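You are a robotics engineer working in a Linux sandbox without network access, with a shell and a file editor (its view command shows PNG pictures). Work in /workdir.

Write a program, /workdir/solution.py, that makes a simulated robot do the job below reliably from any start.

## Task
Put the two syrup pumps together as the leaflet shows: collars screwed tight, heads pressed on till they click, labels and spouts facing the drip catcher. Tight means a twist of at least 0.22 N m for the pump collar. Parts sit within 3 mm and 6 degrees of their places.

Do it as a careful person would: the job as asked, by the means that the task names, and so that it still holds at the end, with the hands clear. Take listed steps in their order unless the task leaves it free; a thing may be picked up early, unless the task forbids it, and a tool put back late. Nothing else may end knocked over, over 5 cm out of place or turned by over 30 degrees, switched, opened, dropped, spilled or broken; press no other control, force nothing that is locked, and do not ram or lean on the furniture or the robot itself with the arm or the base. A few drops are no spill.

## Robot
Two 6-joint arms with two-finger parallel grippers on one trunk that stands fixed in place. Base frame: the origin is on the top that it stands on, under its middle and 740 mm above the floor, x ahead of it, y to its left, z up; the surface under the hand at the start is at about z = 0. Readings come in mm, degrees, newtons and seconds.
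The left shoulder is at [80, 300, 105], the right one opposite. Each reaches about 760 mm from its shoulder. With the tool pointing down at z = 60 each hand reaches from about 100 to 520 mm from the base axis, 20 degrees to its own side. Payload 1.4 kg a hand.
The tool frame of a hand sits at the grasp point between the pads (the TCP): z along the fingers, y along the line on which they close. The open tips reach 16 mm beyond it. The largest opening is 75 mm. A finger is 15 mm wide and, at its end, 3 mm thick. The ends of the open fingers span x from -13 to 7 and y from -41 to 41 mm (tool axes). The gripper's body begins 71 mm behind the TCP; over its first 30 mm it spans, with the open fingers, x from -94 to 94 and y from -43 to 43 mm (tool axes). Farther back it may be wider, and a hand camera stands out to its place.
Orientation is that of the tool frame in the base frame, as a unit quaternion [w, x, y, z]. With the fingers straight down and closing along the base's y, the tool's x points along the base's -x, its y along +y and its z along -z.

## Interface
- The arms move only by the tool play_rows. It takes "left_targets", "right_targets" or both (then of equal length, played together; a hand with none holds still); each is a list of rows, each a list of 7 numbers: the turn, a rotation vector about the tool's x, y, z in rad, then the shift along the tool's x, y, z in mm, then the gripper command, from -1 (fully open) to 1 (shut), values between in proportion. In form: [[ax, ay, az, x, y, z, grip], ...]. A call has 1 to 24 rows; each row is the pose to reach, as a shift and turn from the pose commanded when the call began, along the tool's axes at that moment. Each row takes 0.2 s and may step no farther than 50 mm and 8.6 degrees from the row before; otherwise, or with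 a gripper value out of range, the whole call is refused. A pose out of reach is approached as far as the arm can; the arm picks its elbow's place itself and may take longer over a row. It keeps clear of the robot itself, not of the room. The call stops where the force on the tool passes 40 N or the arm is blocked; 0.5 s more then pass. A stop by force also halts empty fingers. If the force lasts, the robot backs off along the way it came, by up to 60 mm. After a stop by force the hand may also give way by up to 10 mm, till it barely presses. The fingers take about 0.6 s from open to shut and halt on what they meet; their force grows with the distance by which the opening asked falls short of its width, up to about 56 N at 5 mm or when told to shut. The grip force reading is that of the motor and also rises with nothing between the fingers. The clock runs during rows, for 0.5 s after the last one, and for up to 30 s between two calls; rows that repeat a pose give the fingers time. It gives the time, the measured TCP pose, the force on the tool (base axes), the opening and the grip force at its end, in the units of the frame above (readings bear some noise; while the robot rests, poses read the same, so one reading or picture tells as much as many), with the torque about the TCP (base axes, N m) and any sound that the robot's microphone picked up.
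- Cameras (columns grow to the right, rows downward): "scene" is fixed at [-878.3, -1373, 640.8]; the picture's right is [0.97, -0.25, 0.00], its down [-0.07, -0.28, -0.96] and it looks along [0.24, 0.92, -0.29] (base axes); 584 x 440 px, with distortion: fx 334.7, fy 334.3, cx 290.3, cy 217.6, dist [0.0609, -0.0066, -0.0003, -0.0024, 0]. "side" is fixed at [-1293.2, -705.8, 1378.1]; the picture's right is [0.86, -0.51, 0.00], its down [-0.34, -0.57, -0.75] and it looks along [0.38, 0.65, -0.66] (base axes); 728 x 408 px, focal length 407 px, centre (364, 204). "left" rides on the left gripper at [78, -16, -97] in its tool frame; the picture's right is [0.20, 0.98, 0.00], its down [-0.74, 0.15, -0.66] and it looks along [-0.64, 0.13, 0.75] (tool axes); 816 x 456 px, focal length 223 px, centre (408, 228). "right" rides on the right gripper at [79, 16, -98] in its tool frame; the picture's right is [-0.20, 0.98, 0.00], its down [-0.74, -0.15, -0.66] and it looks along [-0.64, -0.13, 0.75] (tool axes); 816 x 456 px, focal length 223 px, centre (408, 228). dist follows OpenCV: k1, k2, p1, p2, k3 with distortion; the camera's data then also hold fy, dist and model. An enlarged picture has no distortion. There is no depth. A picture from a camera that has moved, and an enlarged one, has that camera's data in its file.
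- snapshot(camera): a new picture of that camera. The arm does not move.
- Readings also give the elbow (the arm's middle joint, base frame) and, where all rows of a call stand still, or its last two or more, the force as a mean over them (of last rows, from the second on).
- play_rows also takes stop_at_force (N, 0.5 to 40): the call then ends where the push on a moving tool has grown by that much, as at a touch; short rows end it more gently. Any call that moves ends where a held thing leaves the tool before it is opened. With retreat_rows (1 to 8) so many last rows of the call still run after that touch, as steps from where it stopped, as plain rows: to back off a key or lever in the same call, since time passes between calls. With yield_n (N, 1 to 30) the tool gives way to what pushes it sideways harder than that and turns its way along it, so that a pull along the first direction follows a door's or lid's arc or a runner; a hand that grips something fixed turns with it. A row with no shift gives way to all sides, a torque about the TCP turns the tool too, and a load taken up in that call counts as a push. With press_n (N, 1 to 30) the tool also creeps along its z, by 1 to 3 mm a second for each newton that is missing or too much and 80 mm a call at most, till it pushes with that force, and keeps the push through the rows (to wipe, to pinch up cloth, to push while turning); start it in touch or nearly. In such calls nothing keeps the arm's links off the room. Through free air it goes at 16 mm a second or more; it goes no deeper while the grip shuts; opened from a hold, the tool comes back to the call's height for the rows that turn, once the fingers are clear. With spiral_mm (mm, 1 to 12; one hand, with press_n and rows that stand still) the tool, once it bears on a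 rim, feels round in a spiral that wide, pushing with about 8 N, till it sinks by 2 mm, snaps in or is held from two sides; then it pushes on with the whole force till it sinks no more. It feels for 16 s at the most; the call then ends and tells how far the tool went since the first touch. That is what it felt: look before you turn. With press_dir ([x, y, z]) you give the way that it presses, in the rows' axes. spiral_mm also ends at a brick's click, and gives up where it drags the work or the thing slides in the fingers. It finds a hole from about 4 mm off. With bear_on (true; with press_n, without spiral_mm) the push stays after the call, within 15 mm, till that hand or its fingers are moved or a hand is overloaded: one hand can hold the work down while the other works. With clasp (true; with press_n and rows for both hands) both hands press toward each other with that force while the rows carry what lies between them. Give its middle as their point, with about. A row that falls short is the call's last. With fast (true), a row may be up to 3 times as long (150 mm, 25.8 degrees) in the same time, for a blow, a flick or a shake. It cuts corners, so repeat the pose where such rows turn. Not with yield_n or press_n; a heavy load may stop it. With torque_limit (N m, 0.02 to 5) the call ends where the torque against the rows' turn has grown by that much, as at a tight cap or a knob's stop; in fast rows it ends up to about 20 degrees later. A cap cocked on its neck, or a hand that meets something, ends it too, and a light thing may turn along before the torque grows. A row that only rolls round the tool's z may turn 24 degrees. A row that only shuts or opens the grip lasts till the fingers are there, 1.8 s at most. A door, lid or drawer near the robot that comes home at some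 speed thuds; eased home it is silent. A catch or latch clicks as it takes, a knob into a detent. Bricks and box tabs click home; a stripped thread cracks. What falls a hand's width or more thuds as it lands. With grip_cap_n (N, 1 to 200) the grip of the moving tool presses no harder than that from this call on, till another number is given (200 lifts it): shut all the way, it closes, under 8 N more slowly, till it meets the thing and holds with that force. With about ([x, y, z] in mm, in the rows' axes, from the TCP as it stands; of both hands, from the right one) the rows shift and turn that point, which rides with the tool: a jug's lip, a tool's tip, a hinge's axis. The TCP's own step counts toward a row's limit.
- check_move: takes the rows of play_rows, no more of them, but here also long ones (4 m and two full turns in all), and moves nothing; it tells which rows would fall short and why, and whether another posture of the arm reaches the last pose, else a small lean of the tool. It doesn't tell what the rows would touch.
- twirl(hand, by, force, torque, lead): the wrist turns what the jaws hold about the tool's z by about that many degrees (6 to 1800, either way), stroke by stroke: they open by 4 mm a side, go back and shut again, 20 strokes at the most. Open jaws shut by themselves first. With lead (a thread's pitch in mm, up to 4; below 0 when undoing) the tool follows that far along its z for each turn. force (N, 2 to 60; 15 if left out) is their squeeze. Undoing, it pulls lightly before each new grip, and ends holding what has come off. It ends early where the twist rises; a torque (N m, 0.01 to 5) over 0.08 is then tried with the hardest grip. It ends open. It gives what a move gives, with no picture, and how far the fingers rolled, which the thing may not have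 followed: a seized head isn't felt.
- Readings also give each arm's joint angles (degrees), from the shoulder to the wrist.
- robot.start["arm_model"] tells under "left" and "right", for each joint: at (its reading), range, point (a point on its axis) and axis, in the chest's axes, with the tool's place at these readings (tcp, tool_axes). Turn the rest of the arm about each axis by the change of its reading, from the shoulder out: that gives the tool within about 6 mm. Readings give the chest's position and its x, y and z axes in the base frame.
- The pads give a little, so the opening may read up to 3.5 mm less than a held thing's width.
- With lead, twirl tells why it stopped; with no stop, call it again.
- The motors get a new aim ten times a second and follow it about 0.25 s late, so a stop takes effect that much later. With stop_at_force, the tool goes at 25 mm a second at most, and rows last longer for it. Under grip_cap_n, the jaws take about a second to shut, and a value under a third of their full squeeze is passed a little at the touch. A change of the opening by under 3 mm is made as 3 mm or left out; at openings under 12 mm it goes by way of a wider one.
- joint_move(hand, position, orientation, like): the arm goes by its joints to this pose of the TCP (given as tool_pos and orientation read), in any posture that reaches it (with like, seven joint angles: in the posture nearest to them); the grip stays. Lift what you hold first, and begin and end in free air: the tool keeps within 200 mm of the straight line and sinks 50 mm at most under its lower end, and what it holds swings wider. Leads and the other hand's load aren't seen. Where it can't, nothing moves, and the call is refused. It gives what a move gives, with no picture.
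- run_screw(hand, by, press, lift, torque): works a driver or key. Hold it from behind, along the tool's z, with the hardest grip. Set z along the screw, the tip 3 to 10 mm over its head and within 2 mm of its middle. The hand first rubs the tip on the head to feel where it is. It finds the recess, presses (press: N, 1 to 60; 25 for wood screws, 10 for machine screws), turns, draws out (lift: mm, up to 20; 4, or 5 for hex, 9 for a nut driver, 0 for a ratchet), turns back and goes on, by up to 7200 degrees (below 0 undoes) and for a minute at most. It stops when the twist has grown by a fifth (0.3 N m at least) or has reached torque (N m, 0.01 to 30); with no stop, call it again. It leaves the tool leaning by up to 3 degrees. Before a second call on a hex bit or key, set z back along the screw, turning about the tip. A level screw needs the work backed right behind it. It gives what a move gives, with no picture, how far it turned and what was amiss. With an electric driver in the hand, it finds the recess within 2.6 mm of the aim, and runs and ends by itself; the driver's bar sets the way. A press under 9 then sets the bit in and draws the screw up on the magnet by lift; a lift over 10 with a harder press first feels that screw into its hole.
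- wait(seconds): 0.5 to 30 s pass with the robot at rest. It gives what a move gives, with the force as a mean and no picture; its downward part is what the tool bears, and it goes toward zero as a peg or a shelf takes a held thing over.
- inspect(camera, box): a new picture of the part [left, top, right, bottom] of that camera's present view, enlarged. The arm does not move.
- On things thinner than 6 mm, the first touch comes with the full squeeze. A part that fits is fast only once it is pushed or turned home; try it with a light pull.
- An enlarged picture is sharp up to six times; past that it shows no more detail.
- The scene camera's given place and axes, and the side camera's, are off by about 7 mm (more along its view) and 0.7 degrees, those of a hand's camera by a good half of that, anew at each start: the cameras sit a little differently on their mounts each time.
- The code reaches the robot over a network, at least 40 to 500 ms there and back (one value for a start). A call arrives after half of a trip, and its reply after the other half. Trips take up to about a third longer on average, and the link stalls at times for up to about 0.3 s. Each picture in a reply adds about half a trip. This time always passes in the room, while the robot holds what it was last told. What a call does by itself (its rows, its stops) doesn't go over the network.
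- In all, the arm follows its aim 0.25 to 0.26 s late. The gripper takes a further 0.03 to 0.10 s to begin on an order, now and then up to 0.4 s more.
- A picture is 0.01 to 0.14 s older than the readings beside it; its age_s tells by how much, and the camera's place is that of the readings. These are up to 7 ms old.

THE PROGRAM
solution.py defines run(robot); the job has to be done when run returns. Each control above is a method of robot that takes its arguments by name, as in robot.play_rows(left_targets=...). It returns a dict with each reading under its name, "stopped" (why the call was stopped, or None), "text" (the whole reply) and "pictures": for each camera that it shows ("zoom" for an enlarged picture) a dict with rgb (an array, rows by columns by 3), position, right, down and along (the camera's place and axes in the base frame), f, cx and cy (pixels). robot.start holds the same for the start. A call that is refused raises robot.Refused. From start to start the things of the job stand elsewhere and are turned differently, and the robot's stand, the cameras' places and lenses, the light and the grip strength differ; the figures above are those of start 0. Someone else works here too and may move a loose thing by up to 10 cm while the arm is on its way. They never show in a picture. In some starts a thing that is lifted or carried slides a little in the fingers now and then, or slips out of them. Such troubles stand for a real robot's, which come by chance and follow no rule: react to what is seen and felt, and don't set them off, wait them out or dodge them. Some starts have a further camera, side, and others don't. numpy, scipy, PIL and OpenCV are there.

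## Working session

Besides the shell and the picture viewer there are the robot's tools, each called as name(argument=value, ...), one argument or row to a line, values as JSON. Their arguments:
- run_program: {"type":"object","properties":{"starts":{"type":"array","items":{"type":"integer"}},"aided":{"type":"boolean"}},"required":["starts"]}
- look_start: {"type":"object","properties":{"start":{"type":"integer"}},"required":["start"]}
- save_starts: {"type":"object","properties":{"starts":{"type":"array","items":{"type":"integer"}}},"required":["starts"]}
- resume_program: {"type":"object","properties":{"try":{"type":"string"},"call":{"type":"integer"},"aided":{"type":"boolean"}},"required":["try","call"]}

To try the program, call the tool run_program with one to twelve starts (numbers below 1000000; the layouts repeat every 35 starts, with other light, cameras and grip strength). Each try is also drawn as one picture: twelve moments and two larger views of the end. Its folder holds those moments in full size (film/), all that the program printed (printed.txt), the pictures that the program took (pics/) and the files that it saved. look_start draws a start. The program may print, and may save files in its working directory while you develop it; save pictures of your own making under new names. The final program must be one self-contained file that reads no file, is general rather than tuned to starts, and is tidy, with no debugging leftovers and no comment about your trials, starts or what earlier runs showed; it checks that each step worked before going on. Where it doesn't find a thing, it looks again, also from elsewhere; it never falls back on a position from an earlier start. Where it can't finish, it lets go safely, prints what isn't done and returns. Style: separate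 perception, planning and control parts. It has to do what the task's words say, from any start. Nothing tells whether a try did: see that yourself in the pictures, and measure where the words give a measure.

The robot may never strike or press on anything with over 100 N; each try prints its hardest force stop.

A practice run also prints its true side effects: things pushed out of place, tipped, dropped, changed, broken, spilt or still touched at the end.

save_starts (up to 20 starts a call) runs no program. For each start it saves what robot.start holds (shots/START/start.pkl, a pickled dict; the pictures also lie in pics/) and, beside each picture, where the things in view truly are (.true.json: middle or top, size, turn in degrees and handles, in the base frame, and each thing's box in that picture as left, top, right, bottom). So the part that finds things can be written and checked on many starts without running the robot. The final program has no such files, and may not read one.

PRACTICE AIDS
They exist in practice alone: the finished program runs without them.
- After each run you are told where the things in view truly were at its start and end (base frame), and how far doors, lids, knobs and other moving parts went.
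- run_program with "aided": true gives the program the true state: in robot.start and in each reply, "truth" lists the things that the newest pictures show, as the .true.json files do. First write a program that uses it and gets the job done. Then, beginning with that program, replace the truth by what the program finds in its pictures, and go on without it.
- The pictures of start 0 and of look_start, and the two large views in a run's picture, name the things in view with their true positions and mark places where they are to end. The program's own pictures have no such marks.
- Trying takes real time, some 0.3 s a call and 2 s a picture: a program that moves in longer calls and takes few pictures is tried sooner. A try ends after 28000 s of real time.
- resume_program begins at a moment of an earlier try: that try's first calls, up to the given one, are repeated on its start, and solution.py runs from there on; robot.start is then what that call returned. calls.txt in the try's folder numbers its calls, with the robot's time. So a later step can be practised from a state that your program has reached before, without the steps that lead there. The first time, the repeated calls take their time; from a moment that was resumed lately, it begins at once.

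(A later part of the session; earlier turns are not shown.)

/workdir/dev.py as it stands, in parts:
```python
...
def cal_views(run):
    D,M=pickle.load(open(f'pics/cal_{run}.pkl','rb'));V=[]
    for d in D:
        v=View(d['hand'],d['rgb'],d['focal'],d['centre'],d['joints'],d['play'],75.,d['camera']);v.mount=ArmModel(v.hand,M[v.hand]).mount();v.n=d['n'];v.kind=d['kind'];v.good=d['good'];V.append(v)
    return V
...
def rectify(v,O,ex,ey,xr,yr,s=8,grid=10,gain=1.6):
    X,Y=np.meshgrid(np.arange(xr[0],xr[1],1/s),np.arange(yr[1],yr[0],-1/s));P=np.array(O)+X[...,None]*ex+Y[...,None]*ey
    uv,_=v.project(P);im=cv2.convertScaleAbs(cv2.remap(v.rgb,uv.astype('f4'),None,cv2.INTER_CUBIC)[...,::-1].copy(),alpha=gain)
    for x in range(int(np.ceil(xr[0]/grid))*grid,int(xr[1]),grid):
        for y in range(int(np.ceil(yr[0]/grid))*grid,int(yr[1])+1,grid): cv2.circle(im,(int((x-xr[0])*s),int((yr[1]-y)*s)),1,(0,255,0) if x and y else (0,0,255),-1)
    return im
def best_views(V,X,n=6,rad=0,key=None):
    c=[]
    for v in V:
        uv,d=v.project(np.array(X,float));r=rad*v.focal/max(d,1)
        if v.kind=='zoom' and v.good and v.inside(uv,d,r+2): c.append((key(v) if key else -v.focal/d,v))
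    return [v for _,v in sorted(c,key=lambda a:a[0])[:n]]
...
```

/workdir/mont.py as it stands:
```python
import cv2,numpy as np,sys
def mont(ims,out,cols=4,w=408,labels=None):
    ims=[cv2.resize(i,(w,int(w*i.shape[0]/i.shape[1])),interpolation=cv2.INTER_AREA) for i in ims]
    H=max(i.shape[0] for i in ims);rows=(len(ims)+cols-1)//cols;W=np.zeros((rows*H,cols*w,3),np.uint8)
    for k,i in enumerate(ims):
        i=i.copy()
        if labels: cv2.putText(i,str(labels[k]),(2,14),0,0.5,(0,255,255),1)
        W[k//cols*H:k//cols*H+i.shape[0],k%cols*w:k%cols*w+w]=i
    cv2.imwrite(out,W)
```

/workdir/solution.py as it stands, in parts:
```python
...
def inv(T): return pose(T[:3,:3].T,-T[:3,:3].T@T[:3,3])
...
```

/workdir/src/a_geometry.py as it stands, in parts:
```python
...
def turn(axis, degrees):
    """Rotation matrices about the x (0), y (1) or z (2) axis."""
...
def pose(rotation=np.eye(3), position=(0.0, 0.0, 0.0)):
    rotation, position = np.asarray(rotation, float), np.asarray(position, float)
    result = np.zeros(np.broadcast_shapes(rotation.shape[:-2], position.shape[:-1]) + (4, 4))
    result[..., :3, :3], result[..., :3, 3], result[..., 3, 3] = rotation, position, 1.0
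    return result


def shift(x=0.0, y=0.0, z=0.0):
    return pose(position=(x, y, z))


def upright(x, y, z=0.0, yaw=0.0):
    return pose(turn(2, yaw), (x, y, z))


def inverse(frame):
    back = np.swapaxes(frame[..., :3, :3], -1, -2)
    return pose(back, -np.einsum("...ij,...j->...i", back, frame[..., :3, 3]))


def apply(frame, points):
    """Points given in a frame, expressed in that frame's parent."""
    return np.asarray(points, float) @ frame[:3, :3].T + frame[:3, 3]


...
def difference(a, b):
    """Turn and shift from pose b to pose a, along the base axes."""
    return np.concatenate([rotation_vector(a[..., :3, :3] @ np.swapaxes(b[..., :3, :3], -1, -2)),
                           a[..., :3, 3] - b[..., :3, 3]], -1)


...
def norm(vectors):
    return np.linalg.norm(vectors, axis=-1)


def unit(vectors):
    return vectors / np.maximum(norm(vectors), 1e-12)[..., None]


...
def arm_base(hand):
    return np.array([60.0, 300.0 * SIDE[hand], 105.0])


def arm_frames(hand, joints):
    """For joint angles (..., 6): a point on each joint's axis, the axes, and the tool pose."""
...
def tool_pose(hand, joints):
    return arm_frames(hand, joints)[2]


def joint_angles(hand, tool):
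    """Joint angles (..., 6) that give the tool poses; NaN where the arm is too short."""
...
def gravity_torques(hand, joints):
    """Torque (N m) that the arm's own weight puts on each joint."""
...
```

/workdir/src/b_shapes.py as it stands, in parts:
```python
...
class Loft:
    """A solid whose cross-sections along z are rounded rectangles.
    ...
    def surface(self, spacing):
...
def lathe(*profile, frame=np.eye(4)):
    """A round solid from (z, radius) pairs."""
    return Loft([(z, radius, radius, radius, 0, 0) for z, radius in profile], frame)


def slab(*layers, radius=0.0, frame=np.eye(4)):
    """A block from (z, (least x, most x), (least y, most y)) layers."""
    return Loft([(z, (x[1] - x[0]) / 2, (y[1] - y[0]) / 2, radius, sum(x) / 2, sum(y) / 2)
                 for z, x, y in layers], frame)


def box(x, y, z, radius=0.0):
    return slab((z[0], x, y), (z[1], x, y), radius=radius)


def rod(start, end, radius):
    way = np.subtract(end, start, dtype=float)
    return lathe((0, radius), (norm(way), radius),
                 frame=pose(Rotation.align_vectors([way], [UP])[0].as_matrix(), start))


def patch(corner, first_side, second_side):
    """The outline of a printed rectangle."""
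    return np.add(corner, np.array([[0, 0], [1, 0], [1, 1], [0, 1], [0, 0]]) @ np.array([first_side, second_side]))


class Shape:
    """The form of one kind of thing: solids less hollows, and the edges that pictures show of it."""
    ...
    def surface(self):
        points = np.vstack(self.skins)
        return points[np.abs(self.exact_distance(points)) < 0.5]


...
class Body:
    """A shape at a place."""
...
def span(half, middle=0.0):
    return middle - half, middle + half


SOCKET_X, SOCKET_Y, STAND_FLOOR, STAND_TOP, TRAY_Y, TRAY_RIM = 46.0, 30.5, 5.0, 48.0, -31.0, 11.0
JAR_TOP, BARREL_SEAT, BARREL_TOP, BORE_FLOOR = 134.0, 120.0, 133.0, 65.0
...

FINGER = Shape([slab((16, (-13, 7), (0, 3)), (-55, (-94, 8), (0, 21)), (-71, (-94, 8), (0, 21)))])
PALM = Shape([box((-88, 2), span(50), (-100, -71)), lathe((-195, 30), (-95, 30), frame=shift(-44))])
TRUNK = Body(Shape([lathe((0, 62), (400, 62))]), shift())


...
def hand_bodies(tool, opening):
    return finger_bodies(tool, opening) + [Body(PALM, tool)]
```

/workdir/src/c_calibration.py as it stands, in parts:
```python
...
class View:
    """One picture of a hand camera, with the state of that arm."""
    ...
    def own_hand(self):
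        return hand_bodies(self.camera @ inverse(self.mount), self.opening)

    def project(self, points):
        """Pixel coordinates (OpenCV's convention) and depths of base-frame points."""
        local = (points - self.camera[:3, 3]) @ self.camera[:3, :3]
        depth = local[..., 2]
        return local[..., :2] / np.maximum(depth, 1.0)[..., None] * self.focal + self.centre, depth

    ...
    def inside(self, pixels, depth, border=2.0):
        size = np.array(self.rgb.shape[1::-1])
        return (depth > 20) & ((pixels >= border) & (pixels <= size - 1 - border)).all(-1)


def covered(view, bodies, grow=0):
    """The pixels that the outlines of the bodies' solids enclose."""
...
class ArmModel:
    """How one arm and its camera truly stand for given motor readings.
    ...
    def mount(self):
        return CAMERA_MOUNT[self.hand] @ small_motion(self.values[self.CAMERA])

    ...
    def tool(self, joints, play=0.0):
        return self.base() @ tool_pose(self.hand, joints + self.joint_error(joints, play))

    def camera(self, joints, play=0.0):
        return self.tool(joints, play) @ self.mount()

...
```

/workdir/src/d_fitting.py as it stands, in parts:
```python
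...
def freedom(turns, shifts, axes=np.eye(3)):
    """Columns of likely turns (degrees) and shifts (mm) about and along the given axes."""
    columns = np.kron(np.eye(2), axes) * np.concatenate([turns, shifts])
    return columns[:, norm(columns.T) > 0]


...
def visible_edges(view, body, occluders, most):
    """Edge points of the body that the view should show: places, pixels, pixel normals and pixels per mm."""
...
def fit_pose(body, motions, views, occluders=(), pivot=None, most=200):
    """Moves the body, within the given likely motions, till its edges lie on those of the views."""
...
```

View /workdir/pics/a.png

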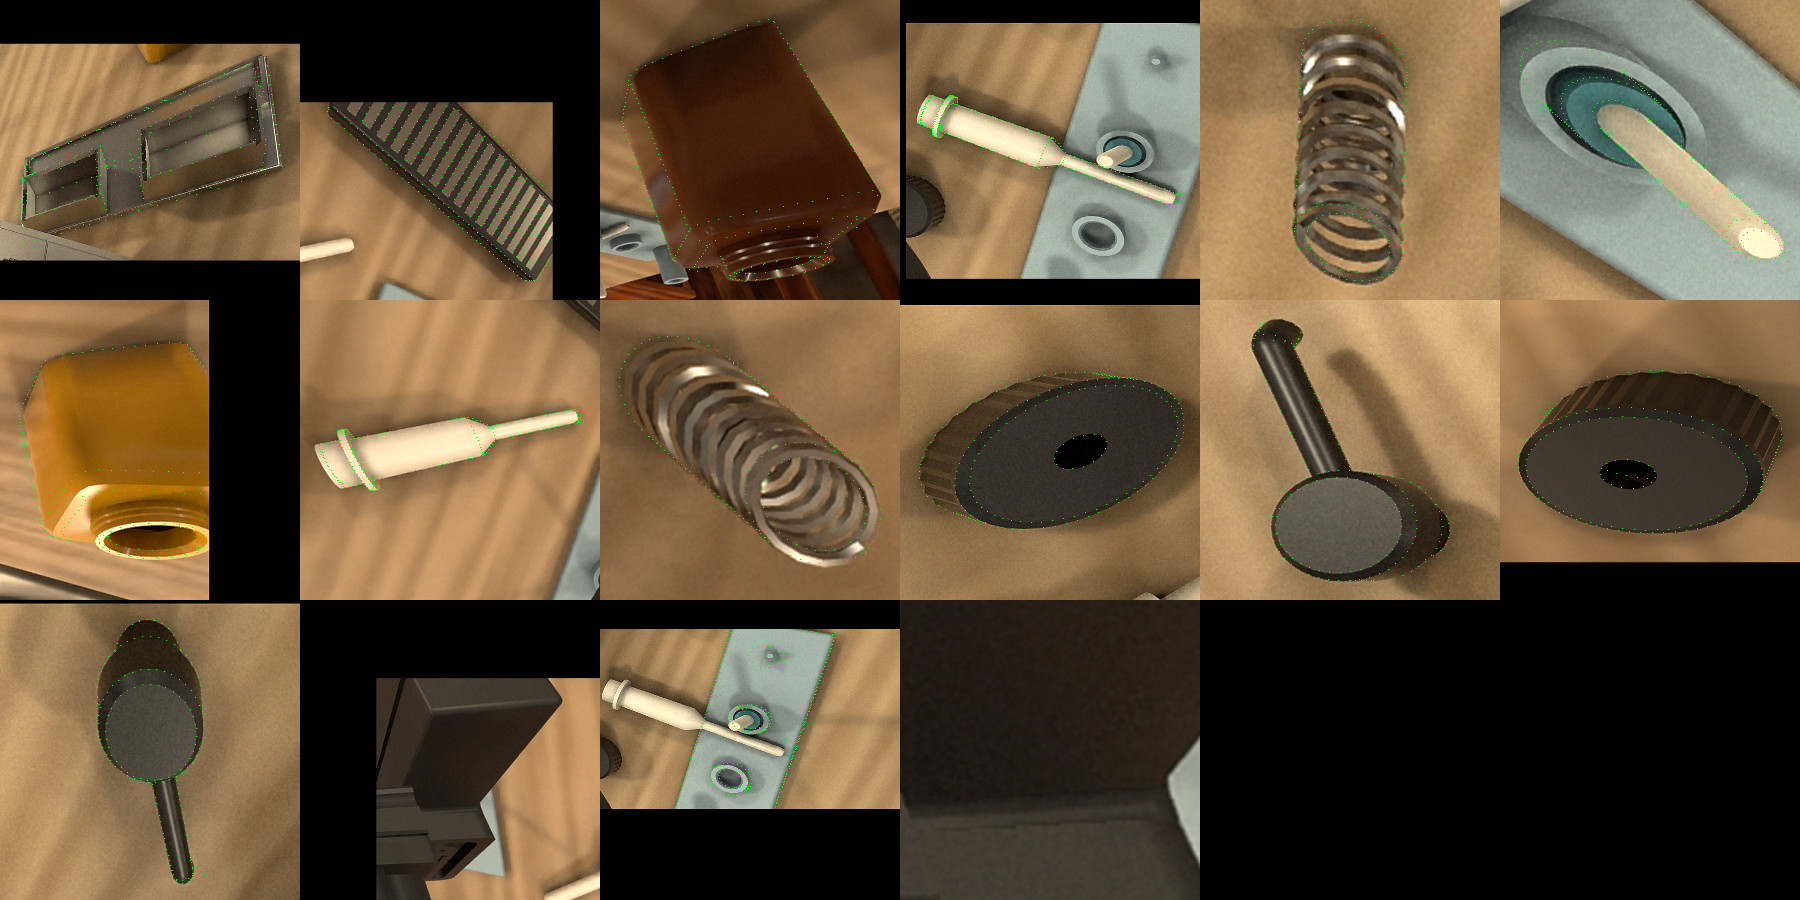

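```bash
cd /workdir && cat > dims.py <<'E'
exec(open('dev.py').read())
def grads(v):
    if 'g' not in v.cache:
        im=cv2.GaussianBlur(v.rgb.astype('f4'),(0,0),0.8);n=im.mean(-1,keepdims=True)+50
        v.cache['g']=(cv2.Sobel(im,-1,1,0)/8/n,cv2.Sobel(im,-1,0,1)/8/n)
    return v.cache['g']
def hough(inst,curve,ar,zr,st=0.2):
    A,Z=np.meshgrid(np.arange(*ar,st),np.arange(zr[1],zr[0],-st));H=np.zeros(A.shape);
    for T,vs in inst:
        for v in vs:
            gx,gy=grads(v)
            for P,W in curve(A,Z):
                P=apply(T,P);uv,d=v.project(P);t=unit(v.project(P+W@T[:3,:3].T)[0]-uv);uv=uv.astype('f4')
                g=norm(cv2.remap(gx,uv,None,cv2.INTER_LINEAR)*t[...,1:]-cv2.remap(gy,uv,None,cv2.INTER_LINEAR)*t[...,:1])
                H+=g/(g+0.08)
    H=(H-H.min())/(H.max()-H.min());s=2
    im=cv2.cvtColor(cv2.resize((H**1.5*255).astype('u1'),None,fx=s,fy=s),cv2.COLOR_GRAY2BGR)
    for a in range(int(np.ceil(ar[0]/5))*5,int(ar[1]),5):
        for z in range(int(np.ceil(zr[0]/5))*5,int(zr[1]),5):
            p=(int((a-ar[0])/st*s)+1,int((zr[1]-z)/st*s)+1);cv2.circle(im,p,1,(0,0,255),-1)
            if a%10==0 and z%10==0: cv2.putText(im,f'{a},{z}',p,0,0.35,(0,255,0),1)
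    pk=(H==ndimage.maximum_filter(H,7))&(H>0.45);o=np.argsort(-H[pk])[:12]
    print('  '.join(f'({a:.1f},{z:.1f}){h:.2f}' for a,z,h in zip(A[pk][o],Z[pk][o],H[pk][o])))
    return im
def ring(A,Z):
    for t in np.radians(np.arange(0,360,15)): yield np.stack([A*np.cos(t),A*np.sin(t),Z],-1),np.array([-np.sin(t),np.cos(t),0])
def square(A,Z):
    for k in range(4):
        R=turn(2,90*k)
        for t in(-14,-7,0,7,14): yield np.stack([A,0*A+t,Z],-1)@R.T,R[:,1]
def linesy(ys,sym=True):
    def f(A,Z):
        for s in((1,-1) if sym else (1,)):
            for y in ys: yield np.stack([A*s,0*A+y,Z],-1),np.array([0,1.,0])
    return f
def linesx(xs):
    def f(A,Z):
        for x in xs: yield np.stack([0*A+x,A,Z],-1),np.array([1.,0,0])
    return f
def instances(kind):
    out=[]
    for run,L in FITS.items():
        for k,T,ns in L:
            if kind in k:
                b=Body(SHAPES[k],T);vs=[v for v in best_views(VV[run],b.middle,9,min(b.shape.radius,40)) if len(visible_edges(v,b,[],100)[0])>40]
                if len(vs)>1: out.append((T,vs))
    return out
def paste(ims,out,W=1800):
    x=y=h=0;C=np.zeros((2000,W,3),'u1')
    for i in ims:
        if x+i.shape[1]>W: x=0;y+=h+4;h=0
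        C[y:y+i.shape[0],x:x+i.shape[1]]=i;x+=i.shape[1]+4;h=max(h,i.shape[0])
    cv2.imwrite(out,C[:y+h])
FITS=pickle.load(open('pics/fits.pkl','rb'));VV={r:cal_views(r) for r in FITS}
E
cat > t.py <<'E'
exec(open('dims.py').read())
ims=[]
S=instances('stand')
print('stand socket x');ims.append(hough(S,linesy(range(8,56,8)),(5,92),(32,54)))
print('stand socket y');ims.append(hough(S,linesx([-66,-56,-46,-36,-26,26,36,46,56,66]),(-10,72),(32,54)))
print('tray x');ims.append(hough(S,linesy(range(-55,-5,8)),(72,95),(-4,18)))
print('tray y');ims.append(hough(S,linesx(range(-70,71,14)),(-72,-50),(-4,18)))
print('plate x');ims.append(hough(S,linesy(range(8,56,8)),(72,95),(-4,18)))
J=instances('jar')
print('jar neck');ims.append(hough(J,ring,(6,24),(114,140)))
print('jar shoulder');ims.append(hough(J,square,(14,34),(100,126)))
print('jar foot');ims.append(hough(J,square,(20,34),(-6,12)))
print('barrel');ims.append(hough(instances('barrel'),ring,(4,20),(114,138)))
print('collar');ims.append(hough(instances('collar'),ring,(2,25),(-4,36)))
print('head');ims.append(hough(instances('head'),ring,(2,20),(-4,32)))
print('spring');ims.append(hough(instances('spring'),ring,(2,12),(-4,36)))
print('plunger');ims.append(hough(instances('plunger'),ring,(0,16),(-4,26)));ims.append(hough(instances('plunger'),ring,(0,10),(66,80)))
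print('catcher');ims.append(hough(instances('catcher'),linesx(range(-70,71,14)),(18,32),(-4,22)))
print('drainer');ims.append(hough(instances('drainer'),linesx(range(-100,101,20)),(22,36),(-4,16)))
paste(ims,'pics/a.png')
E
python3 t.py
```

```text
stand socket x
(13.0,47.8)1.00  (15.0,47.8)0.98  (14.2,46.4)0.97  (14.0,49.4)0.94  (77.2,48.0)0.81  (17.2,43.0)0.76  (79.0,47.8)0.70  (78.2,46.4)0.69  (75.0,42.6)0.65  (17.4,52.4)0.49
stand socket y
(-0.6,48.4)1.00  (61.6,47.6)0.84  (1.6,43.0)0.84  (62.0,46.6)0.81  (-2.4,47.4)0.80  (0.6,42.0)0.80  (-1.6,39.8)0.72  (0.2,36.0)0.69  (63.6,47.8)0.68  (-3.4,52.8)0.66  (62.4,49.4)0.65  (-4.2,32.2)0.63
tray x
(86.4,7.8)1.00  (86.0,4.2)1.00  (85.2,15.2)1.00  (83.0,15.4)0.98  (87.6,6.6)0.96  (83.6,6.2)0.95  (88.0,10.2)0.95  (87.2,11.4)0.93  (85.0,5.4)0.93  (80.0,9.8)0.88  (81.0,8.6)0.88  (82.0,11.0)0.87
tray y
(-65.2,12.8)1.00  (-65.4,7.8)0.98  (-65.2,6.2)0.97  (-63.6,9.2)0.92  (-62.4,1.6)0.92  (-64.8,15.4)0.91  (-63.6,14.6)0.88  (-63.8,16.0)0.88  (-63.6,7.2)0.87  (-62.2,5.8)0.87  (-59.8,8.2)0.84  (-61.8,15.4)0.84
plate x
(86.2,4.4)1.00  (87.2,6.0)0.93  (86.2,7.6)0.93  (85.0,2.0)0.93  (87.2,7.2)0.87  (87.8,8.2)0.86  (78.6,4.2)0.84  (80.8,2.2)0.84  (83.0,6.2)0.80  (89.2,14.0)0.79  (77.4,5.2)0.76  (89.6,11.8)0.75
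jar neck
(13.6,134.0)1.00  (11.4,131.4)0.91  (16.2,133.8)0.85  (10.8,120.6)0.63  (10.4,122.0)0.60  (11.4,126.8)0.57  (9.8,124.2)0.55  (14.4,128.0)0.54  (17.0,125.0)0.53  (16.6,128.6)0.52  (12.6,116.2)0.51  (12.6,122.8)0.51
jar shoulder
(25.6,119.0)1.00  (14.8,126.0)0.79  (14.0,124.4)0.76  (15.0,124.8)0.76  (14.4,120.0)0.71  (14.2,118.6)0.69  (28.0,112.4)0.67  (27.4,115.6)0.67  (14.2,121.4)0.66  (16.2,121.6)0.62  (14.0,116.2)0.62  (14.0,111.8)0.58
jar foot
(28.0,1.0)1.00  (27.2,-2.8)0.90  (29.4,10.4)0.64  (33.4,5.2)0.51
barrel
(11.4,135.2)1.00  (16.0,119.8)0.88  (16.6,123.0)0.78  (4.6,122.2)0.63  (12.2,122.4)0.62  (11.4,116.8)0.58  (11.8,124.0)0.58  (11.6,114.8)0.57  (7.4,121.8)0.57  (5.4,125.4)0.52  (9.8,122.0)0.51  (11.4,119.6)0.50
collar
(4.8,31.0)1.00  (21.0,28.8)0.80  (19.0,31.0)0.59
head
(14.0,25.0)1.00  (12.0,27.0)0.80  (9.2,0.6)0.66  (14.0,15.0)0.62
spring
(5.8,31.2)1.00  (7.0,30.0)0.91  (6.2,28.8)0.90  (7.2,28.2)0.89  (6.0,25.6)0.88  (5.0,19.6)0.88  (3.8,22.6)0.88  (4.0,21.8)0.88  (3.0,23.8)0.88  (4.2,20.2)0.88  (4.4,23.4)0.87  (2.2,27.4)0.87
plunger
(9.2,14.4)1.00  (8.0,18.0)0.81  (8.0,15.2)0.75  (4.2,18.2)0.67  (0.0,8.8)0.66  (0.0,10.4)0.64  (4.4,20.2)0.62  (12.4,13.8)0.62  (5.4,10.2)0.59  (3.8,13.4)0.58  (1.8,9.6)0.56  (3.6,10.6)0.56
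(2.8,73.2)1.00  (4.0,71.6)0.77  (0.0,75.4)0.53
catcher
(26.2,14.8)1.00  (30.8,8.4)0.89  (23.0,18.0)0.88  (27.2,16.8)0.87  (28.6,4.4)0.86  (25.2,12.8)0.85  (30.0,6.6)0.81  (24.0,20.2)0.63  (28.2,19.2)0.59  (29.6,20.8)0.58  (21.2,10.6)0.57  (20.2,21.6)0.49
drainer
(30.0,7.8)1.00  (29.4,10.0)0.95  (31.0,1.8)0.82
```

View /workdir/pics/a.png

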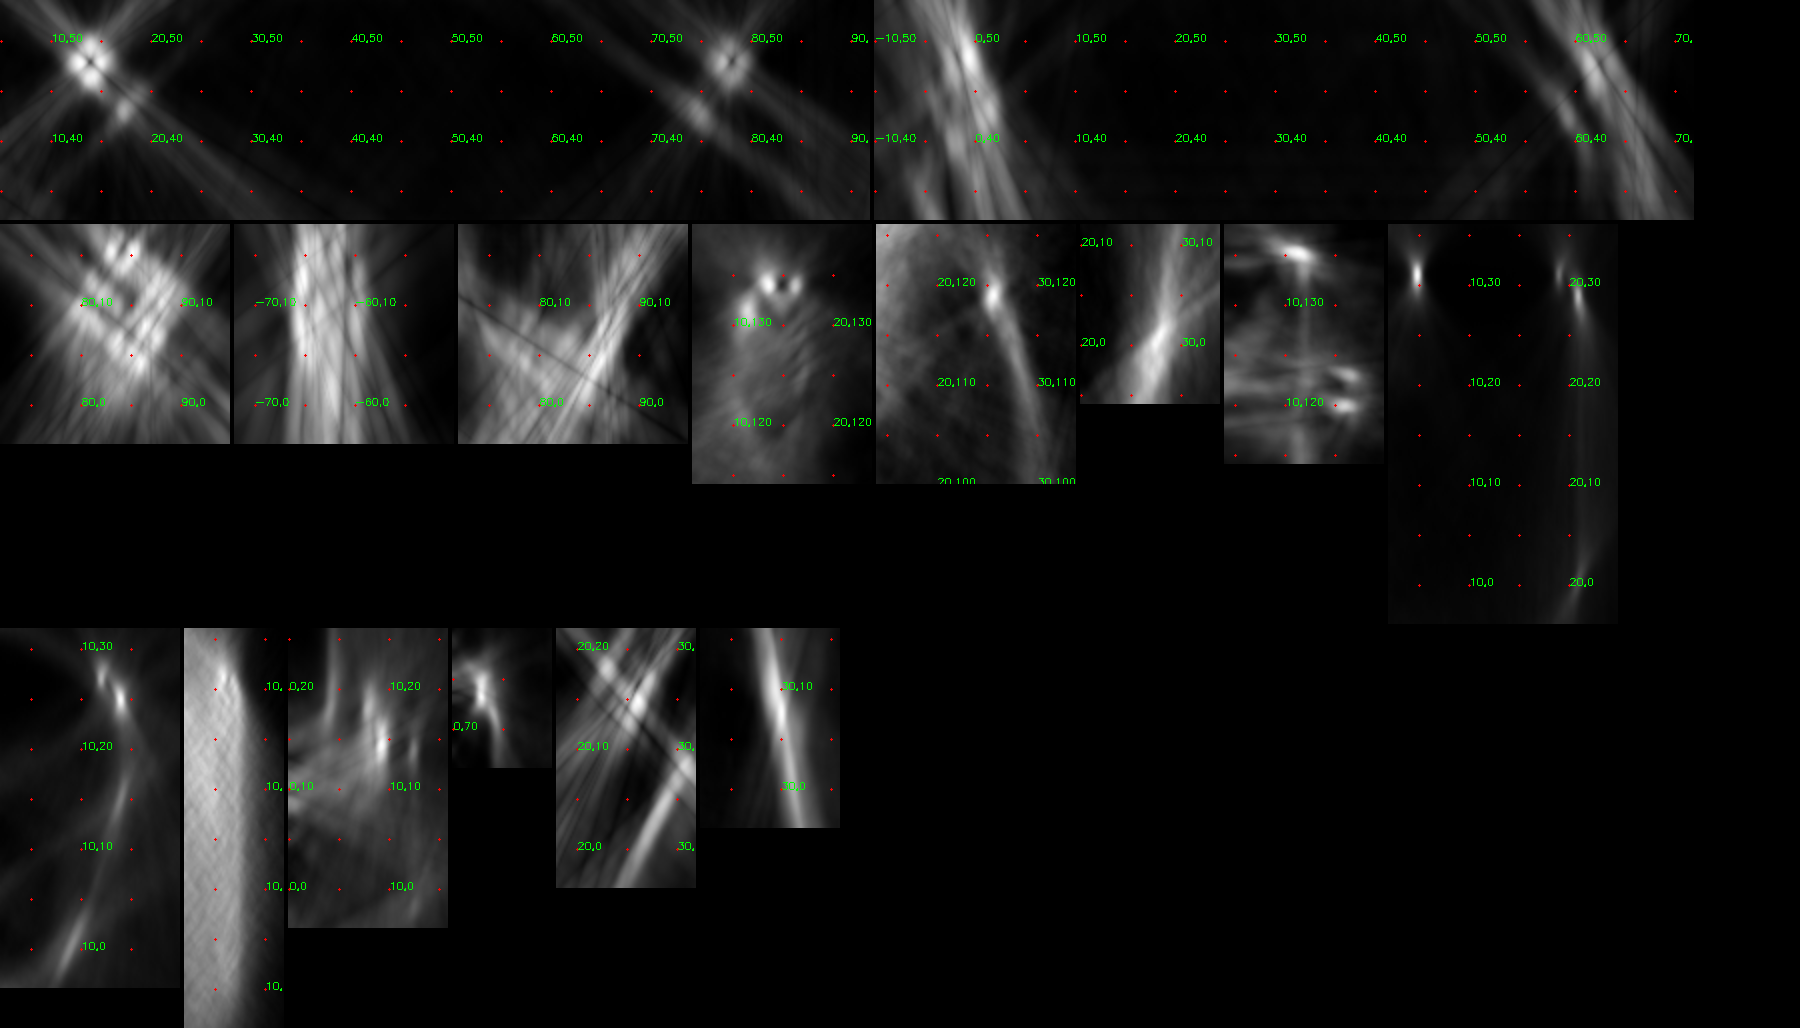

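```bash
cd /workdir && python3 - <<'E'
s=open('src/b_shapes.py').read()
a=s.index('SOCKET_X, SOCKET_Y');b=s.index('FINGER = ')
s=s[:a]+'''SOCKET_X, SOCKET_Y, STAND_FLOOR, STAND_TOP, TRAY_Y, TRAY_RIM = 46.0, 30.5, 8.0, 48.0, -31.0, 15.5
JAR_TOP, BARREL_SEAT, BARREL_TOP, BORE_FLOOR = 134.0, 118.0, 133.0, 65.0
SPRING_TOP, PLUNGER_TOP, COLLAR_TOP, HEAD_TOP, CATCHER_TOP = 30.0, 75.0, 31.0, 27.0, 17.0
DRAINER_FLOOR, DRAINER_SOCKET_X = 8.0, -28.0
LABEL = patch((-20, -28, 58), (40, 0, 0), (0, 0, 34))

JAR = Shape([Loft([(0, 28, 28, 6, 0, 0), (112, 28, 28, 6, 0, 0), (119, 25.6, 25.6, 6, 0, 0)]),
             lathe((118, 16.1), (JAR_TOP, 16.1))],
            [lathe((5, 11.5), (131.5, 11.5), (JAR_TOP, 13.6), (JAR_TOP + 9, 13.6))])
SHAPES = {
    "stand": Shape(
        [box(span(87.7), span(65.7), (0, STAND_FLOOR)), box(span(85), (-63.5, -2), (STAND_FLOOR, TRAY_RIM))]
        + [box(span(33, x), span(33, SOCKET_Y), (STAND_FLOOR, STAND_TOP)) for x in (-SOCKET_X, SOCKET_X)],
        [slab(*[(z, span(half, x), span(half, SOCKET_Y))
                for z, half in ((STAND_FLOOR, 29), (43, 29), (STAND_TOP, 31), (60, 31))])
         for x in (-SOCKET_X, SOCKET_X)]
        + [slab(*[(z, span(81 + more), (-59.5 - more, -2.5)) for z, more in ((STAND_FLOOR, 0), (10.5, 0), (TRAY_RIM, 2), (25, 2))]),
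           box(span(13), (-10, 10), (STAND_FLOOR, 25))]),
    "catcher": Shape([box(span(79.7), span(26.7), (0, 16), radius=2)],
                     marks=[patch((x - 2.65, -22.5, 16.3), (5.3, 0, 0), (0, 45, 0))
                            for x in np.linspace(-69.3, 69.3, 16)]),
    "brown jar": JAR,
    "honey jar": JAR,
    "barrel": Shape([lathe((0, 3), (2, 4), (51, 4), (61, 11), (BARREL_SEAT, 11)),
                     lathe((BARREL_SEAT, 16), (121, 16)), lathe((121, 11.5), (BARREL_TOP, 11.5))],
                    [lathe((BORE_FLOOR, 8.6), (130, 8.6), (BARREL_TOP, 10), (BARREL_TOP + 9, 10))]),
    "spring": Shape([lathe((0, 7), (SPRING_TOP, 7))], [lathe((-9, 5.5), (SPRING_TOP, 5.5), (SPRING_TOP + 9, 5.5))]),
    "plunger": Shape([lathe((0, 8), (20, 8)), lathe((20, 4), (73.5, 4), (PLUNGER_TOP, 2.8))]),
    "collar": Shape([lathe((0, 21), (29, 21), (COLLAR_TOP, 19))],
                    [lathe((-9, 17), (0, 17), (27, 17)), lathe((20, 4.8), (COLLAR_TOP, 4.8), (40, 4.8))]),
    "head": Shape([lathe((0, 9), (15, 9)), lathe((15, 14), (25, 14), (HEAD_TOP, 12)),
                   rod((0, 0, 21), (0, -49, 19), 3.5), rod((0, -49, 19), (0, -55, 12), 3.3)],
                  [lathe((-9, 4.3), (0, 4.3), (12, 4.3))]),
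    "drainer": Shape([box(span(110), span(30), (0, DRAINER_FLOOR)),
                      lathe((DRAINER_FLOOR, 4), (20, 3), frame=shift(-84)),
                      lathe((DRAINER_FLOOR, 12.4), (24, 12.4), frame=shift(DRAINER_SOCKET_X)),
                      lathe((DRAINER_FLOOR, 12), (18, 12), frame=shift(28)),
                      lathe((DRAINER_FLOOR, 9), (48, 9), frame=shift(84))],
                     [lathe((DRAINER_FLOOR, 9.2), (24, 9.2), (40, 9.2), frame=shift(x)) for x in (DRAINER_SOCKET_X, 28)]),
}

'''+s[b:]
open('src/b_shapes.py','w').write(s)
E
cat > refit.py <<'E'
exec(open('dev.py').read())
F=pickle.load(open('pics/fits.pkl','rb'))
for run,L in F.items():
    V=cal_views(run);B=[Body(SHAPES[k],T) for k,T,_ in L]
    for i,(k,T,ns) in enumerate(L):
        b=B[i];vs=best_views(V,b.middle,9,min(b.shape.radius,40))
        if k=='drainer' and (abs(T[1,3]+270)<10 or abs(T[1,3]+250)<15) and T[1,0]<0: b.pose=T=T
        if k=='drainer' and T[1,3]>0 and T[1,0]<0: b.pose=T=T@upright(0,0,0,180)
        tl=2 if k in('barrel','plunger') else 0.2
        f=fit_pose(b,freedom([tl,tl,2],[2,2,2]),vs,[o for o in B if o is not b])
        L[i]=(k,f.pose,ns);b.pose=f.pose;print(k,'%.2f z%.1f'%(f.support,f.pose[2,3]),end='; ')
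pickle.dump(F,open('pics/fits.pkl','wb'))
E
python3 refit.py; cat > t.py <<'E'
exec(open('dims.py').read())
ims=[]
S=instances('barrel')
def sil(inst,ar,zr,st=0.2):
    A,Z=np.meshgrid(np.arange(*ar,st),np.arange(zr[1],zr[0],-st));out=[]
    for T,vs in inst:
        for v in vs[:2]:
            e=apply(inverse(T),v.eye)
            if abs(unit(e-(0,0,np.mean(zr)))[2])>0.6: continue
            out.append(cv2.rotate(rectify(v,T[:3,3],T[:3,:3]@unit(np.cross(UP,e)),T[:3,2],ar,zr,s=6,grid=5,gain=1.1),cv2.ROTATE_90_CLOCKWISE))
    return out
ims+=sil(S,(-20,20),(-5,140))[:4]
print('barrel');ims.append(hough(S,ring,(4,20),(112,138)))
print('plunger');ims.append(hough(instances('plunger'),ring,(0,16),(-4,26)));ims.append(hough(instances('plunger'),ring,(0,10),(66,80)))
D=instances('drainer')
for x in(-84,-28,28,84): print('dr',x);ims.append(hough([(T@shift(x),vs) for T,vs in D],ring,(0,16),(4,52)))
print('catcher');ims.append(hough(instances('catcher'),linesx(np.linspace(-69.3,69.3,16)),(18,32),(-4,22)))
paste(ims,'pics/a.png')
E
python3 t.py
```

```text
stand 0.59 z0.3; catcher 0.76 z1.6; brown jar 0.44 z0.6; barrel 0.66 z12.7; spring 0.66 z-0.6; plunger 0.66 z8.6; honey jar 0.44 z0.3; barrel 0.70 z6.0; spring 0.59 z-0.1; collar 0.76 z0.5; head 0.83 z0.7; collar 0.70 z0.3; head 0.73 z0.4; drainer 0.00 z0.0; drainer 0.56 z0.2; plunger 0.00 z8.5; stand 0.60 z-0.8; catcher 0.82 z-0.2; brown jar 0.40 z-0.6; barrel 0.76 z4.8; spring 0.42 z-3.8; honey jar 0.48 z-0.5; barrel 0.74 z4.5; spring 0.59 z-1.3; plunger 0.73 z7.5; collar 0.75 z-1.0; head 0.79 z-0.5; collar 0.81 z-0.6; head 0.72 z-0.9; drainer 0.50 z-3.5; drainer 0.52 z-3.3; plunger 0.70 z7.7; barrel
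(11.4,133.2)1.00  (16.4,117.8)0.81  (16.2,121.0)0.77  (11.6,114.6)0.58  (11.8,122.0)0.57  (11.6,120.4)0.55  (7.2,119.8)0.55  (4.0,121.0)0.55  (4.6,124.0)0.53  (10.0,122.4)0.46  (5.0,116.2)0.46  (8.2,115.4)0.46
plunger
(9.2,16.0)1.00  (7.8,19.8)0.82  (0.0,10.2)0.66  (4.2,20.4)0.65  (12.4,15.8)0.64  (1.0,11.6)0.57  (5.4,11.6)0.55  (12.4,0.0)0.54  (2.2,9.4)0.49  (3.8,13.2)0.49  (2.6,12.4)0.48  (2.2,14.4)0.46
(2.8,75.0)1.00  (0.0,76.8)0.53
dr -84
(4.2,12.2)1.00  (1.8,18.4)0.95  (0.2,17.6)0.91  (2.6,6.8)0.88  (0.4,5.6)0.84  (2.2,52.0)0.70  (0.0,36.4)0.67  (0.0,40.8)0.62  (6.8,51.0)0.59  (6.0,50.2)0.58  (8.6,51.6)0.57  (4.6,47.6)0.56
dr -28
(9.2,24.4)1.00  (0.4,18.6)0.87  (7.8,28.0)0.87  (9.2,27.6)0.86  (8.0,25.6)0.77  (3.2,21.0)0.75  (1.6,20.2)0.71  (5.2,19.8)0.70  (5.2,23.0)0.69  (2.4,17.6)0.69  (3.8,27.4)0.67  (3.8,25.2)0.67
dr 28
(8.8,18.4)1.00  (8.4,21.2)0.75  (12.0,18.0)0.70  (0.0,13.4)0.59  (10.0,7.0)0.59  (11.0,8.4)0.58  (1.4,14.8)0.57  (2.0,12.4)0.57  (4.8,14.2)0.54  (12.0,21.0)0.51  (13.6,9.6)0.48  (2.0,21.4)0.46
dr 84
(4.6,51.0)1.00  (1.6,5.0)0.92  (1.0,52.0)0.89  (2.0,46.8)0.89  (0.2,44.6)0.88  (2.2,48.0)0.85  (0.0,47.2)0.85  (2.8,52.0)0.85  (5.0,48.2)0.80  (1.4,49.0)0.79  (7.8,50.0)0.79  (8.0,50.8)0.78
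catcher
(22.2,16.4)1.00  (22.8,18.0)0.95  (26.2,14.8)0.89  (25.2,13.0)0.81  (28.0,3.0)0.75  (24.6,11.4)0.68  (30.8,8.6)0.61  (31.8,7.4)0.61  (19.6,9.4)0.53  (28.6,18.8)0.50  (18.0,7.8)0.49
```

View /workdir/pics/a.png

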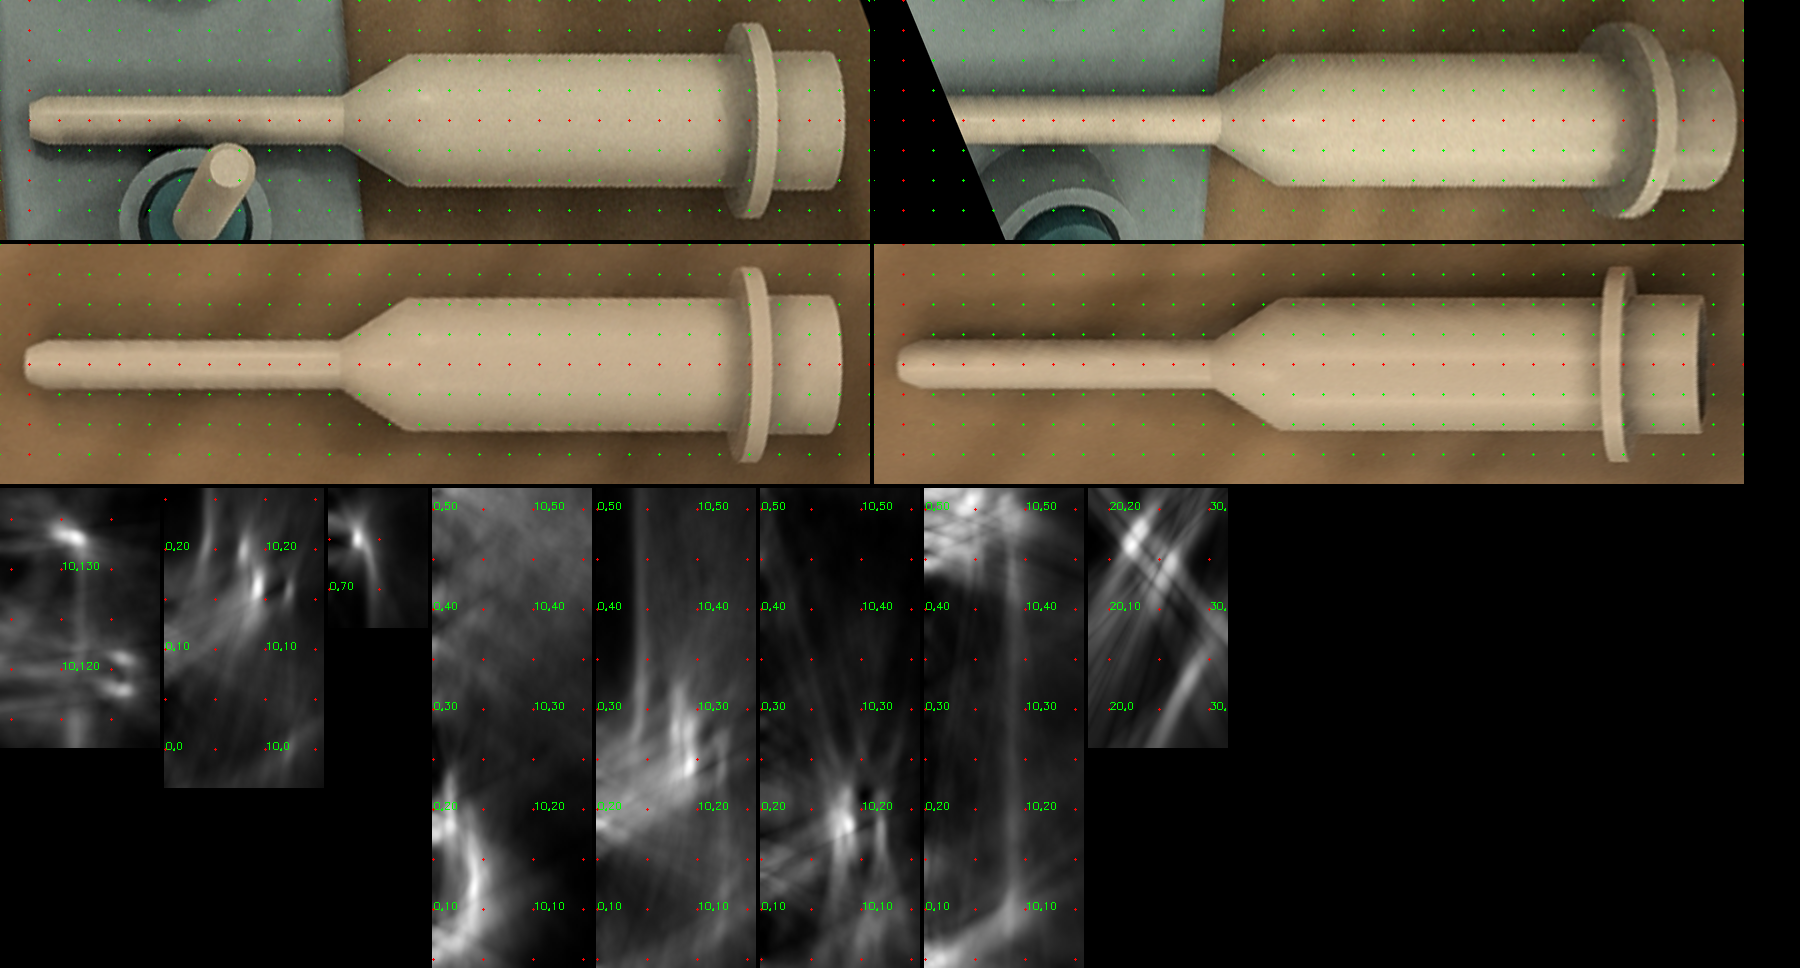

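```bash
cd /workdir && python3 - <<'E'
s=open('src/b_shapes.py').read()
s=s.replace("lathe((0, 3), (2, 4), (51, 4), (61, 11), (BARREL_SEAT, 11)),\n                     lathe((BARREL_SEAT, 16), (121, 16)), lathe((121, 11.5), (BARREL_TOP, 11.5))","lathe((0, 2.7), (3, 4), (52, 4), (63, 11), (BARREL_SEAT, 11)),\n                     lathe((BARREL_SEAT, 16.2), (121, 16.2)), lathe((121, 11.45), (BARREL_TOP, 11.45))")
s=s.replace("box(span(79.7), span(26.7), (0, 16), radius=2)","box(span(79.6), span(26.6), (0, 16.4), radius=2)").replace("-22.5, 16.3), (5.3, 0, 0), (0, 45, 0)","-22.4, 16.7), (5.3, 0, 0), (0, 44.8, 0)")
s=s.replace("lathe((DRAINER_FLOOR, 4), (20, 3), frame=shift(-84))","lathe((DRAINER_FLOOR, 4), (14, 4), (19, 1.8), frame=shift(-84))").replace("lathe((DRAINER_FLOOR, 9), (48, 9), frame=shift(84))","lathe((DRAINER_FLOOR, 8.3), (48, 8.3), frame=shift(84))")
s=s.replace('''TRUNK = Body(Shape([lathe((0, 62), (400, 62))]), shift())
''','''HAND_CAMERA = Shape([box((72, 102), span(32), (-124, -92)), rod((-15, 0, -122), (80, 0, -112), 8)])
LINK_RADII = (38.0, 45.0, 36.0)
LINKS = [Shape([lathe((-radius / 2, radius), (length + radius / 2, radius))])
         for length, radius in zip((UPPER_ARM, np.hypot(*FOREARM), WRIST_DROP), LINK_RADII)]
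ARM_FOOT = Shape([lathe((0, 48), (140, 48))])
ROBOT_BASE = [Body(Shape([lathe((0, 62), (400, 62))]), shift())] + [
    Body(ARM_FOOT, shift(*arm_base(hand)[:2])) for hand in HANDS]
''')
s+='''

def link_bodies(hand, joints):
    points, axes, _ = arm_frames(hand, joints)
    ways = unit(np.diff(points[1:5], axis=0))
    return [Body(link, pose(np.column_stack([np.cross(axes[1], way), axes[1], way]), start))
            for link, start, way in zip(LINKS, points[1:4], ways)]


def arm_bodies(hand, joints, tool, opening):
    return hand_bodies(tool, opening) + [Body(HAND_CAMERA, tool)] + link_bodies(hand, joints)
'''
open('src/b_shapes.py','w').write(s)
E
cat > design.py <<'E'
exec(open('dev.py').read())
rng=np.random.default_rng(1);h='left'
HP=np.vstack([apply(b.pose,b.shape.surface[::12]) for b in hand_bodies(np.eye(4),75)]+[HAND_CAMERA.surface[::10],[[0,40,16],[0,-40,16]]])
def safe(q):
    T=tool_pose(h,q);P=np.einsum('...ij,pj->...pi',T[...,:3,:3],HP)+T[...,None,:3,3]
    ok=(P[...,2].min(-1)>180)&~((P[...,0]>410)&(P[...,2]<305)).any(-1)&(P[...,0].max(-1)<560)&(P[...,1].min(-1)>20)&(P[...,1].max(-1)<760)
    ok&=(np.hypot(P[...,0],P[...,1]).min(-1)>130)&(np.hypot(P[...,0]-60,P[...,1]-300).min(-1)>110)
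    return ok
Q=rng.uniform([-85,-25,25,20,35,-112],[65,50,130,83,145,112],(30000,6))
Q=Q[gravity_torques(h,Q)[:,1]>1.6];Q=Q[safe(Q)];print(len(Q))
m=ArmModel(h);C=m.camera(Q)
X,Y=np.meshgrid(np.arange(10,680,30),np.arange(-765,780,30),indexing='ij');G=np.stack([X,Y,0*X+20],-1).reshape(-1,3)
W=np.where(np.abs(G[:,1])>620,0.5,1)*np.where((G[:,0]>480)&(np.abs(G[:,1])>560),0.3,1)*(np.hypot(G[:,0],G[:,1])>70)*(np.hypot(G[:,0]-60,np.abs(G[:,1])-300)>60)
v=View(h,np.zeros((456,816,3),'u1'),223.,np.array([407.5,227.5]),Q[0],0,75,C[0],m.mount());mask=covered(v,v.own_hand(),6)
Q=Q[:2500];C=C[:2500];cov=[]
for c in C:
    v.camera=c;uv,d=v.project(G);ok=v.inside(uv,d,8);u=np.clip(uv,0,[815,455]).astype(int);ok&=~mask[u[:,1],u[:,0]]
    r=norm(G-c[:3,3]);up=(c[2,3]-20)/r
    qv=ok*np.minimum(1,400/r)**2*np.minimum(1,up/0.75)**2
    cov.append(qv+qv.reshape(X.shape)[:,::-1].ravel())
cov=np.array(cov)
def jac(Qs,f):
    base=f(ArmModel(h),Qs);return np.stack([difference(f(ArmModel(h,ArmModel.EXPECTED+e*ArmModel.SPREAD*1e-3),Qs),base)/1e-3 for e in np.eye(30)],-1)
J=jac(Q,lambda m,q:m.camera(q))/np.array([.07,.07,.07,.5,.5,.5])[:,None];I=np.einsum('nij,nik->njk',J,J)
Qw=rng.uniform([-60,0,40,-20,50,-90],[65,80,130,85,130,90],(3000,6));Tw=tool_pose(h,Qw);Qw=Qw[(Tw[:,2,3]>0)&(Tw[:,2,3]<260)&(Tw[:,2,2]<-0.2)][:200]
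Jw=jac(Qw,lambda m,q:m.tool(q))[:,3:];A=np.einsum('nij,nik->jk',Jw,Jw)/len(Qw)
def cost(c,i): 
    return (W*np.exp(-c/1.2)).sum(-1)/W.sum()+0.15*np.sqrt(np.einsum('...jk,kj->...',np.linalg.inv(i+np.eye(30)),A))
N=8;S=list(rng.choice(len(Q),N))
for it in range(5):
    for k in range(N):
        o=S[:k]+S[k+1:];c=cost(cov+cov[o].sum(0),I+I[o].sum(0));c[o]=9;S[k]=int(c.argmin())
    print(c.min(),np.sqrt(np.trace(np.linalg.inv(I[S].sum(0)+np.eye(30))@A)))
q=np.round(Q[S]);start=joint_angles(h,pose(turn(1,-25)@TOOL_DOWN,(340,300,235)));print(start)
def edge(a,b): return np.abs(a-b).max()+(0 if safe(a+(b-a)*np.linspace(0,1,20)[:,None]).all() else 1000)
D=np.array([[edge(a,b) for b in q] for a in q]);d0=[edge(start,a) for a in q]
best=min(itertools.permutations(range(N)),key=lambda p:d0[p[0]]+sum(D[a,b] for a,b in zip(p,p[1:])))
print(d0[best[0]],[D[a,b] for a,b in zip(best,best[1:])]);q=q[list(best)];print(q.astype(int).tolist());print(m.camera(q)[:,:3,3],m.camera(q)[:,:3,2],gravity_torques(h,q)[:,1])
print(np.round(cov[S].sum(0).reshape(X.shape)[::2,26::2],1))
E
python3 design.py; python3 - <<'E'
import json,glob,collections
c=collections.defaultdict(list)
for f in glob.glob('/workdir/shots/*/pics/*.true.json'):
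    for t in json.load(open(f))['things']:
        if not t['name'].startswith('pump') : c[(t['name'],tuple(t['size']))].append(t['centre'])
import numpy as np
for k,v in c.items(): print(k,len(v),np.min(v,0),np.max(v,0))
E
```

```text
6462
0.21233788937327047 0.7730636283492958
0.20747119458152263 0.8019952641393551
0.20747119458152263 0.8019952641393551
0.20747119458152263 0.8019952641393551
0.20747119458152263 0.8019952641393551
[-0.   -6.82 86.17 75.65 90.    0.  ]
55.0 [np.float64(54.0), np.float64(47.0), np.float64(87.0), np.float64(1186.0), np.float64(1066.0), np.float64(18.0), np.float64(18.0)]
[[32, -15, 88, 79, 50, 55], [-22, -17, 109, 75, 45, 109], [-69, -20, 116, 69, 49, 103], [-45, 33, 29, 76, 133, 92], [22, 28, 32, 67, 66, -94], [39, -15, 98, 78, 130, -105], [21, -17, 115, 70, 145, -96], [3, -11, 109, 79, 133, -101]]
[[108.3  113.88 410.68]
 [337.27 277.08 378.85]
 [262.5  471.74 349.72]
 [442.77 628.5  352.17]
 [523.96 201.48 394.92]
 [311.67 268.75 410.33]
 [281.55 349.58 370.98]
 [292.74 425.38 350.22]] [[ 0.57 -0.37 -0.73]
 [-0.06 -0.17 -0.98]
 [ 0.04 -0.04 -1.  ]
 [-0.72  0.67 -0.2 ]
 [ 0.03 -0.98 -0.19]
 [ 0.22 -0.19 -0.96]
 [ 0.34  0.13 -0.93]
 [ 0.07  0.03 -1.  ]] [2.68 2.79 2.48 8.93 8.42 2.96 2.81 3.47]
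[[3.  3.1 2.4 1.7 1.6 2.4 2.4 2.3 2.4 1.7 1.5 1.3 1. ]
 [3.3 3.5 2.8 2.6 2.6 2.3 1.8 2.7 2.9 2.7 2.  1.6 1.3]
 [3.6 3.9 3.  2.8 1.8 2.3 2.2 3.  3.9 4.3 2.9 2.1 1.6]
 [4.2 4.1 4.  2.9 2.8 2.5 2.  3.1 3.  3.7 3.3 2.9 2.9]
 [5.  5.  4.  4.9 3.7 3.4 4.  3.7 4.  2.7 3.5 4.1 3.2]
 [5.  4.2 4.2 4.  5.6 5.3 4.9 3.2 2.9 2.7 3.5 3.7 3.2]
 [4.3 4.2 4.1 3.9 4.8 2.6 3.8 4.  3.9 4.5 4.1 2.6 2. ]
 [4.8 4.1 3.9 3.7 2.6 3.4 3.8 3.1 3.9 4.4 3.4 2.8 1.8]
 [4.4 3.4 2.8 3.2 3.1 3.  5.  4.8 4.5 4.1 3.1 2.4 1.5]
 [5.  4.  3.2 3.6 2.9 3.6 3.6 4.3 4.1 3.5 2.5 2.  1.3]
 [3.4 3.  3.4 3.1 3.  3.5 3.5 3.4 3.1 2.3 1.9 1.3 1. ]
 [1.5 2.4 2.7 2.6 2.4 2.4 2.3 2.1 1.9 1.3 0.8 0.7 0.5]]
('syrup stand', (176.0, 132.0, 48.0)) 80 [ 318. -159.   24.] [500. 391.  24.]
('drip catcher', (160.0, 54.0, 17.0)) 80 [107. -89.   9.] [287. 420.   9.]
('brown sugar jar', (56.0, 56.0, 134.0)) 80 [139. -17.  67.] [576. 537.  67.]
('honey jar', (56.0, 56.0, 134.0)) 80 [ 113. -324.   67.] [602. 303.  67.]
('parts drainer', (220.0, 60.0, 48.0)) 100 [ 213. -299.   24.] [326. 530.  24.]
('leaflet', (420.0, 193.0, 265.0)) 40 [532. 156. 133.] [608. 300. 133.]
('rice box cover', (245.0, 170.0, 35.0)) 56 [ 363. -550.   18.] [ 413. -150.   18.]
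('long divider', (235.0, 3.0, 36.0)) 36 [ 231. -550.   24.] [ 281. -150.   24.]
('short divider', (160.0, 3.0, 36.0)) 20 [ 195. -550.   24.] [ 245. -250.   24.]
('divider stand', (120.0, 100.0, 18.0)) 4 [ 245. -350.    9.] [ 245. -350.    9.]
('lacquer rice box', (245.0, 170.0, 50.0)) 4 [ 375. -435.   25.] [ 375. -435.   25.]
```

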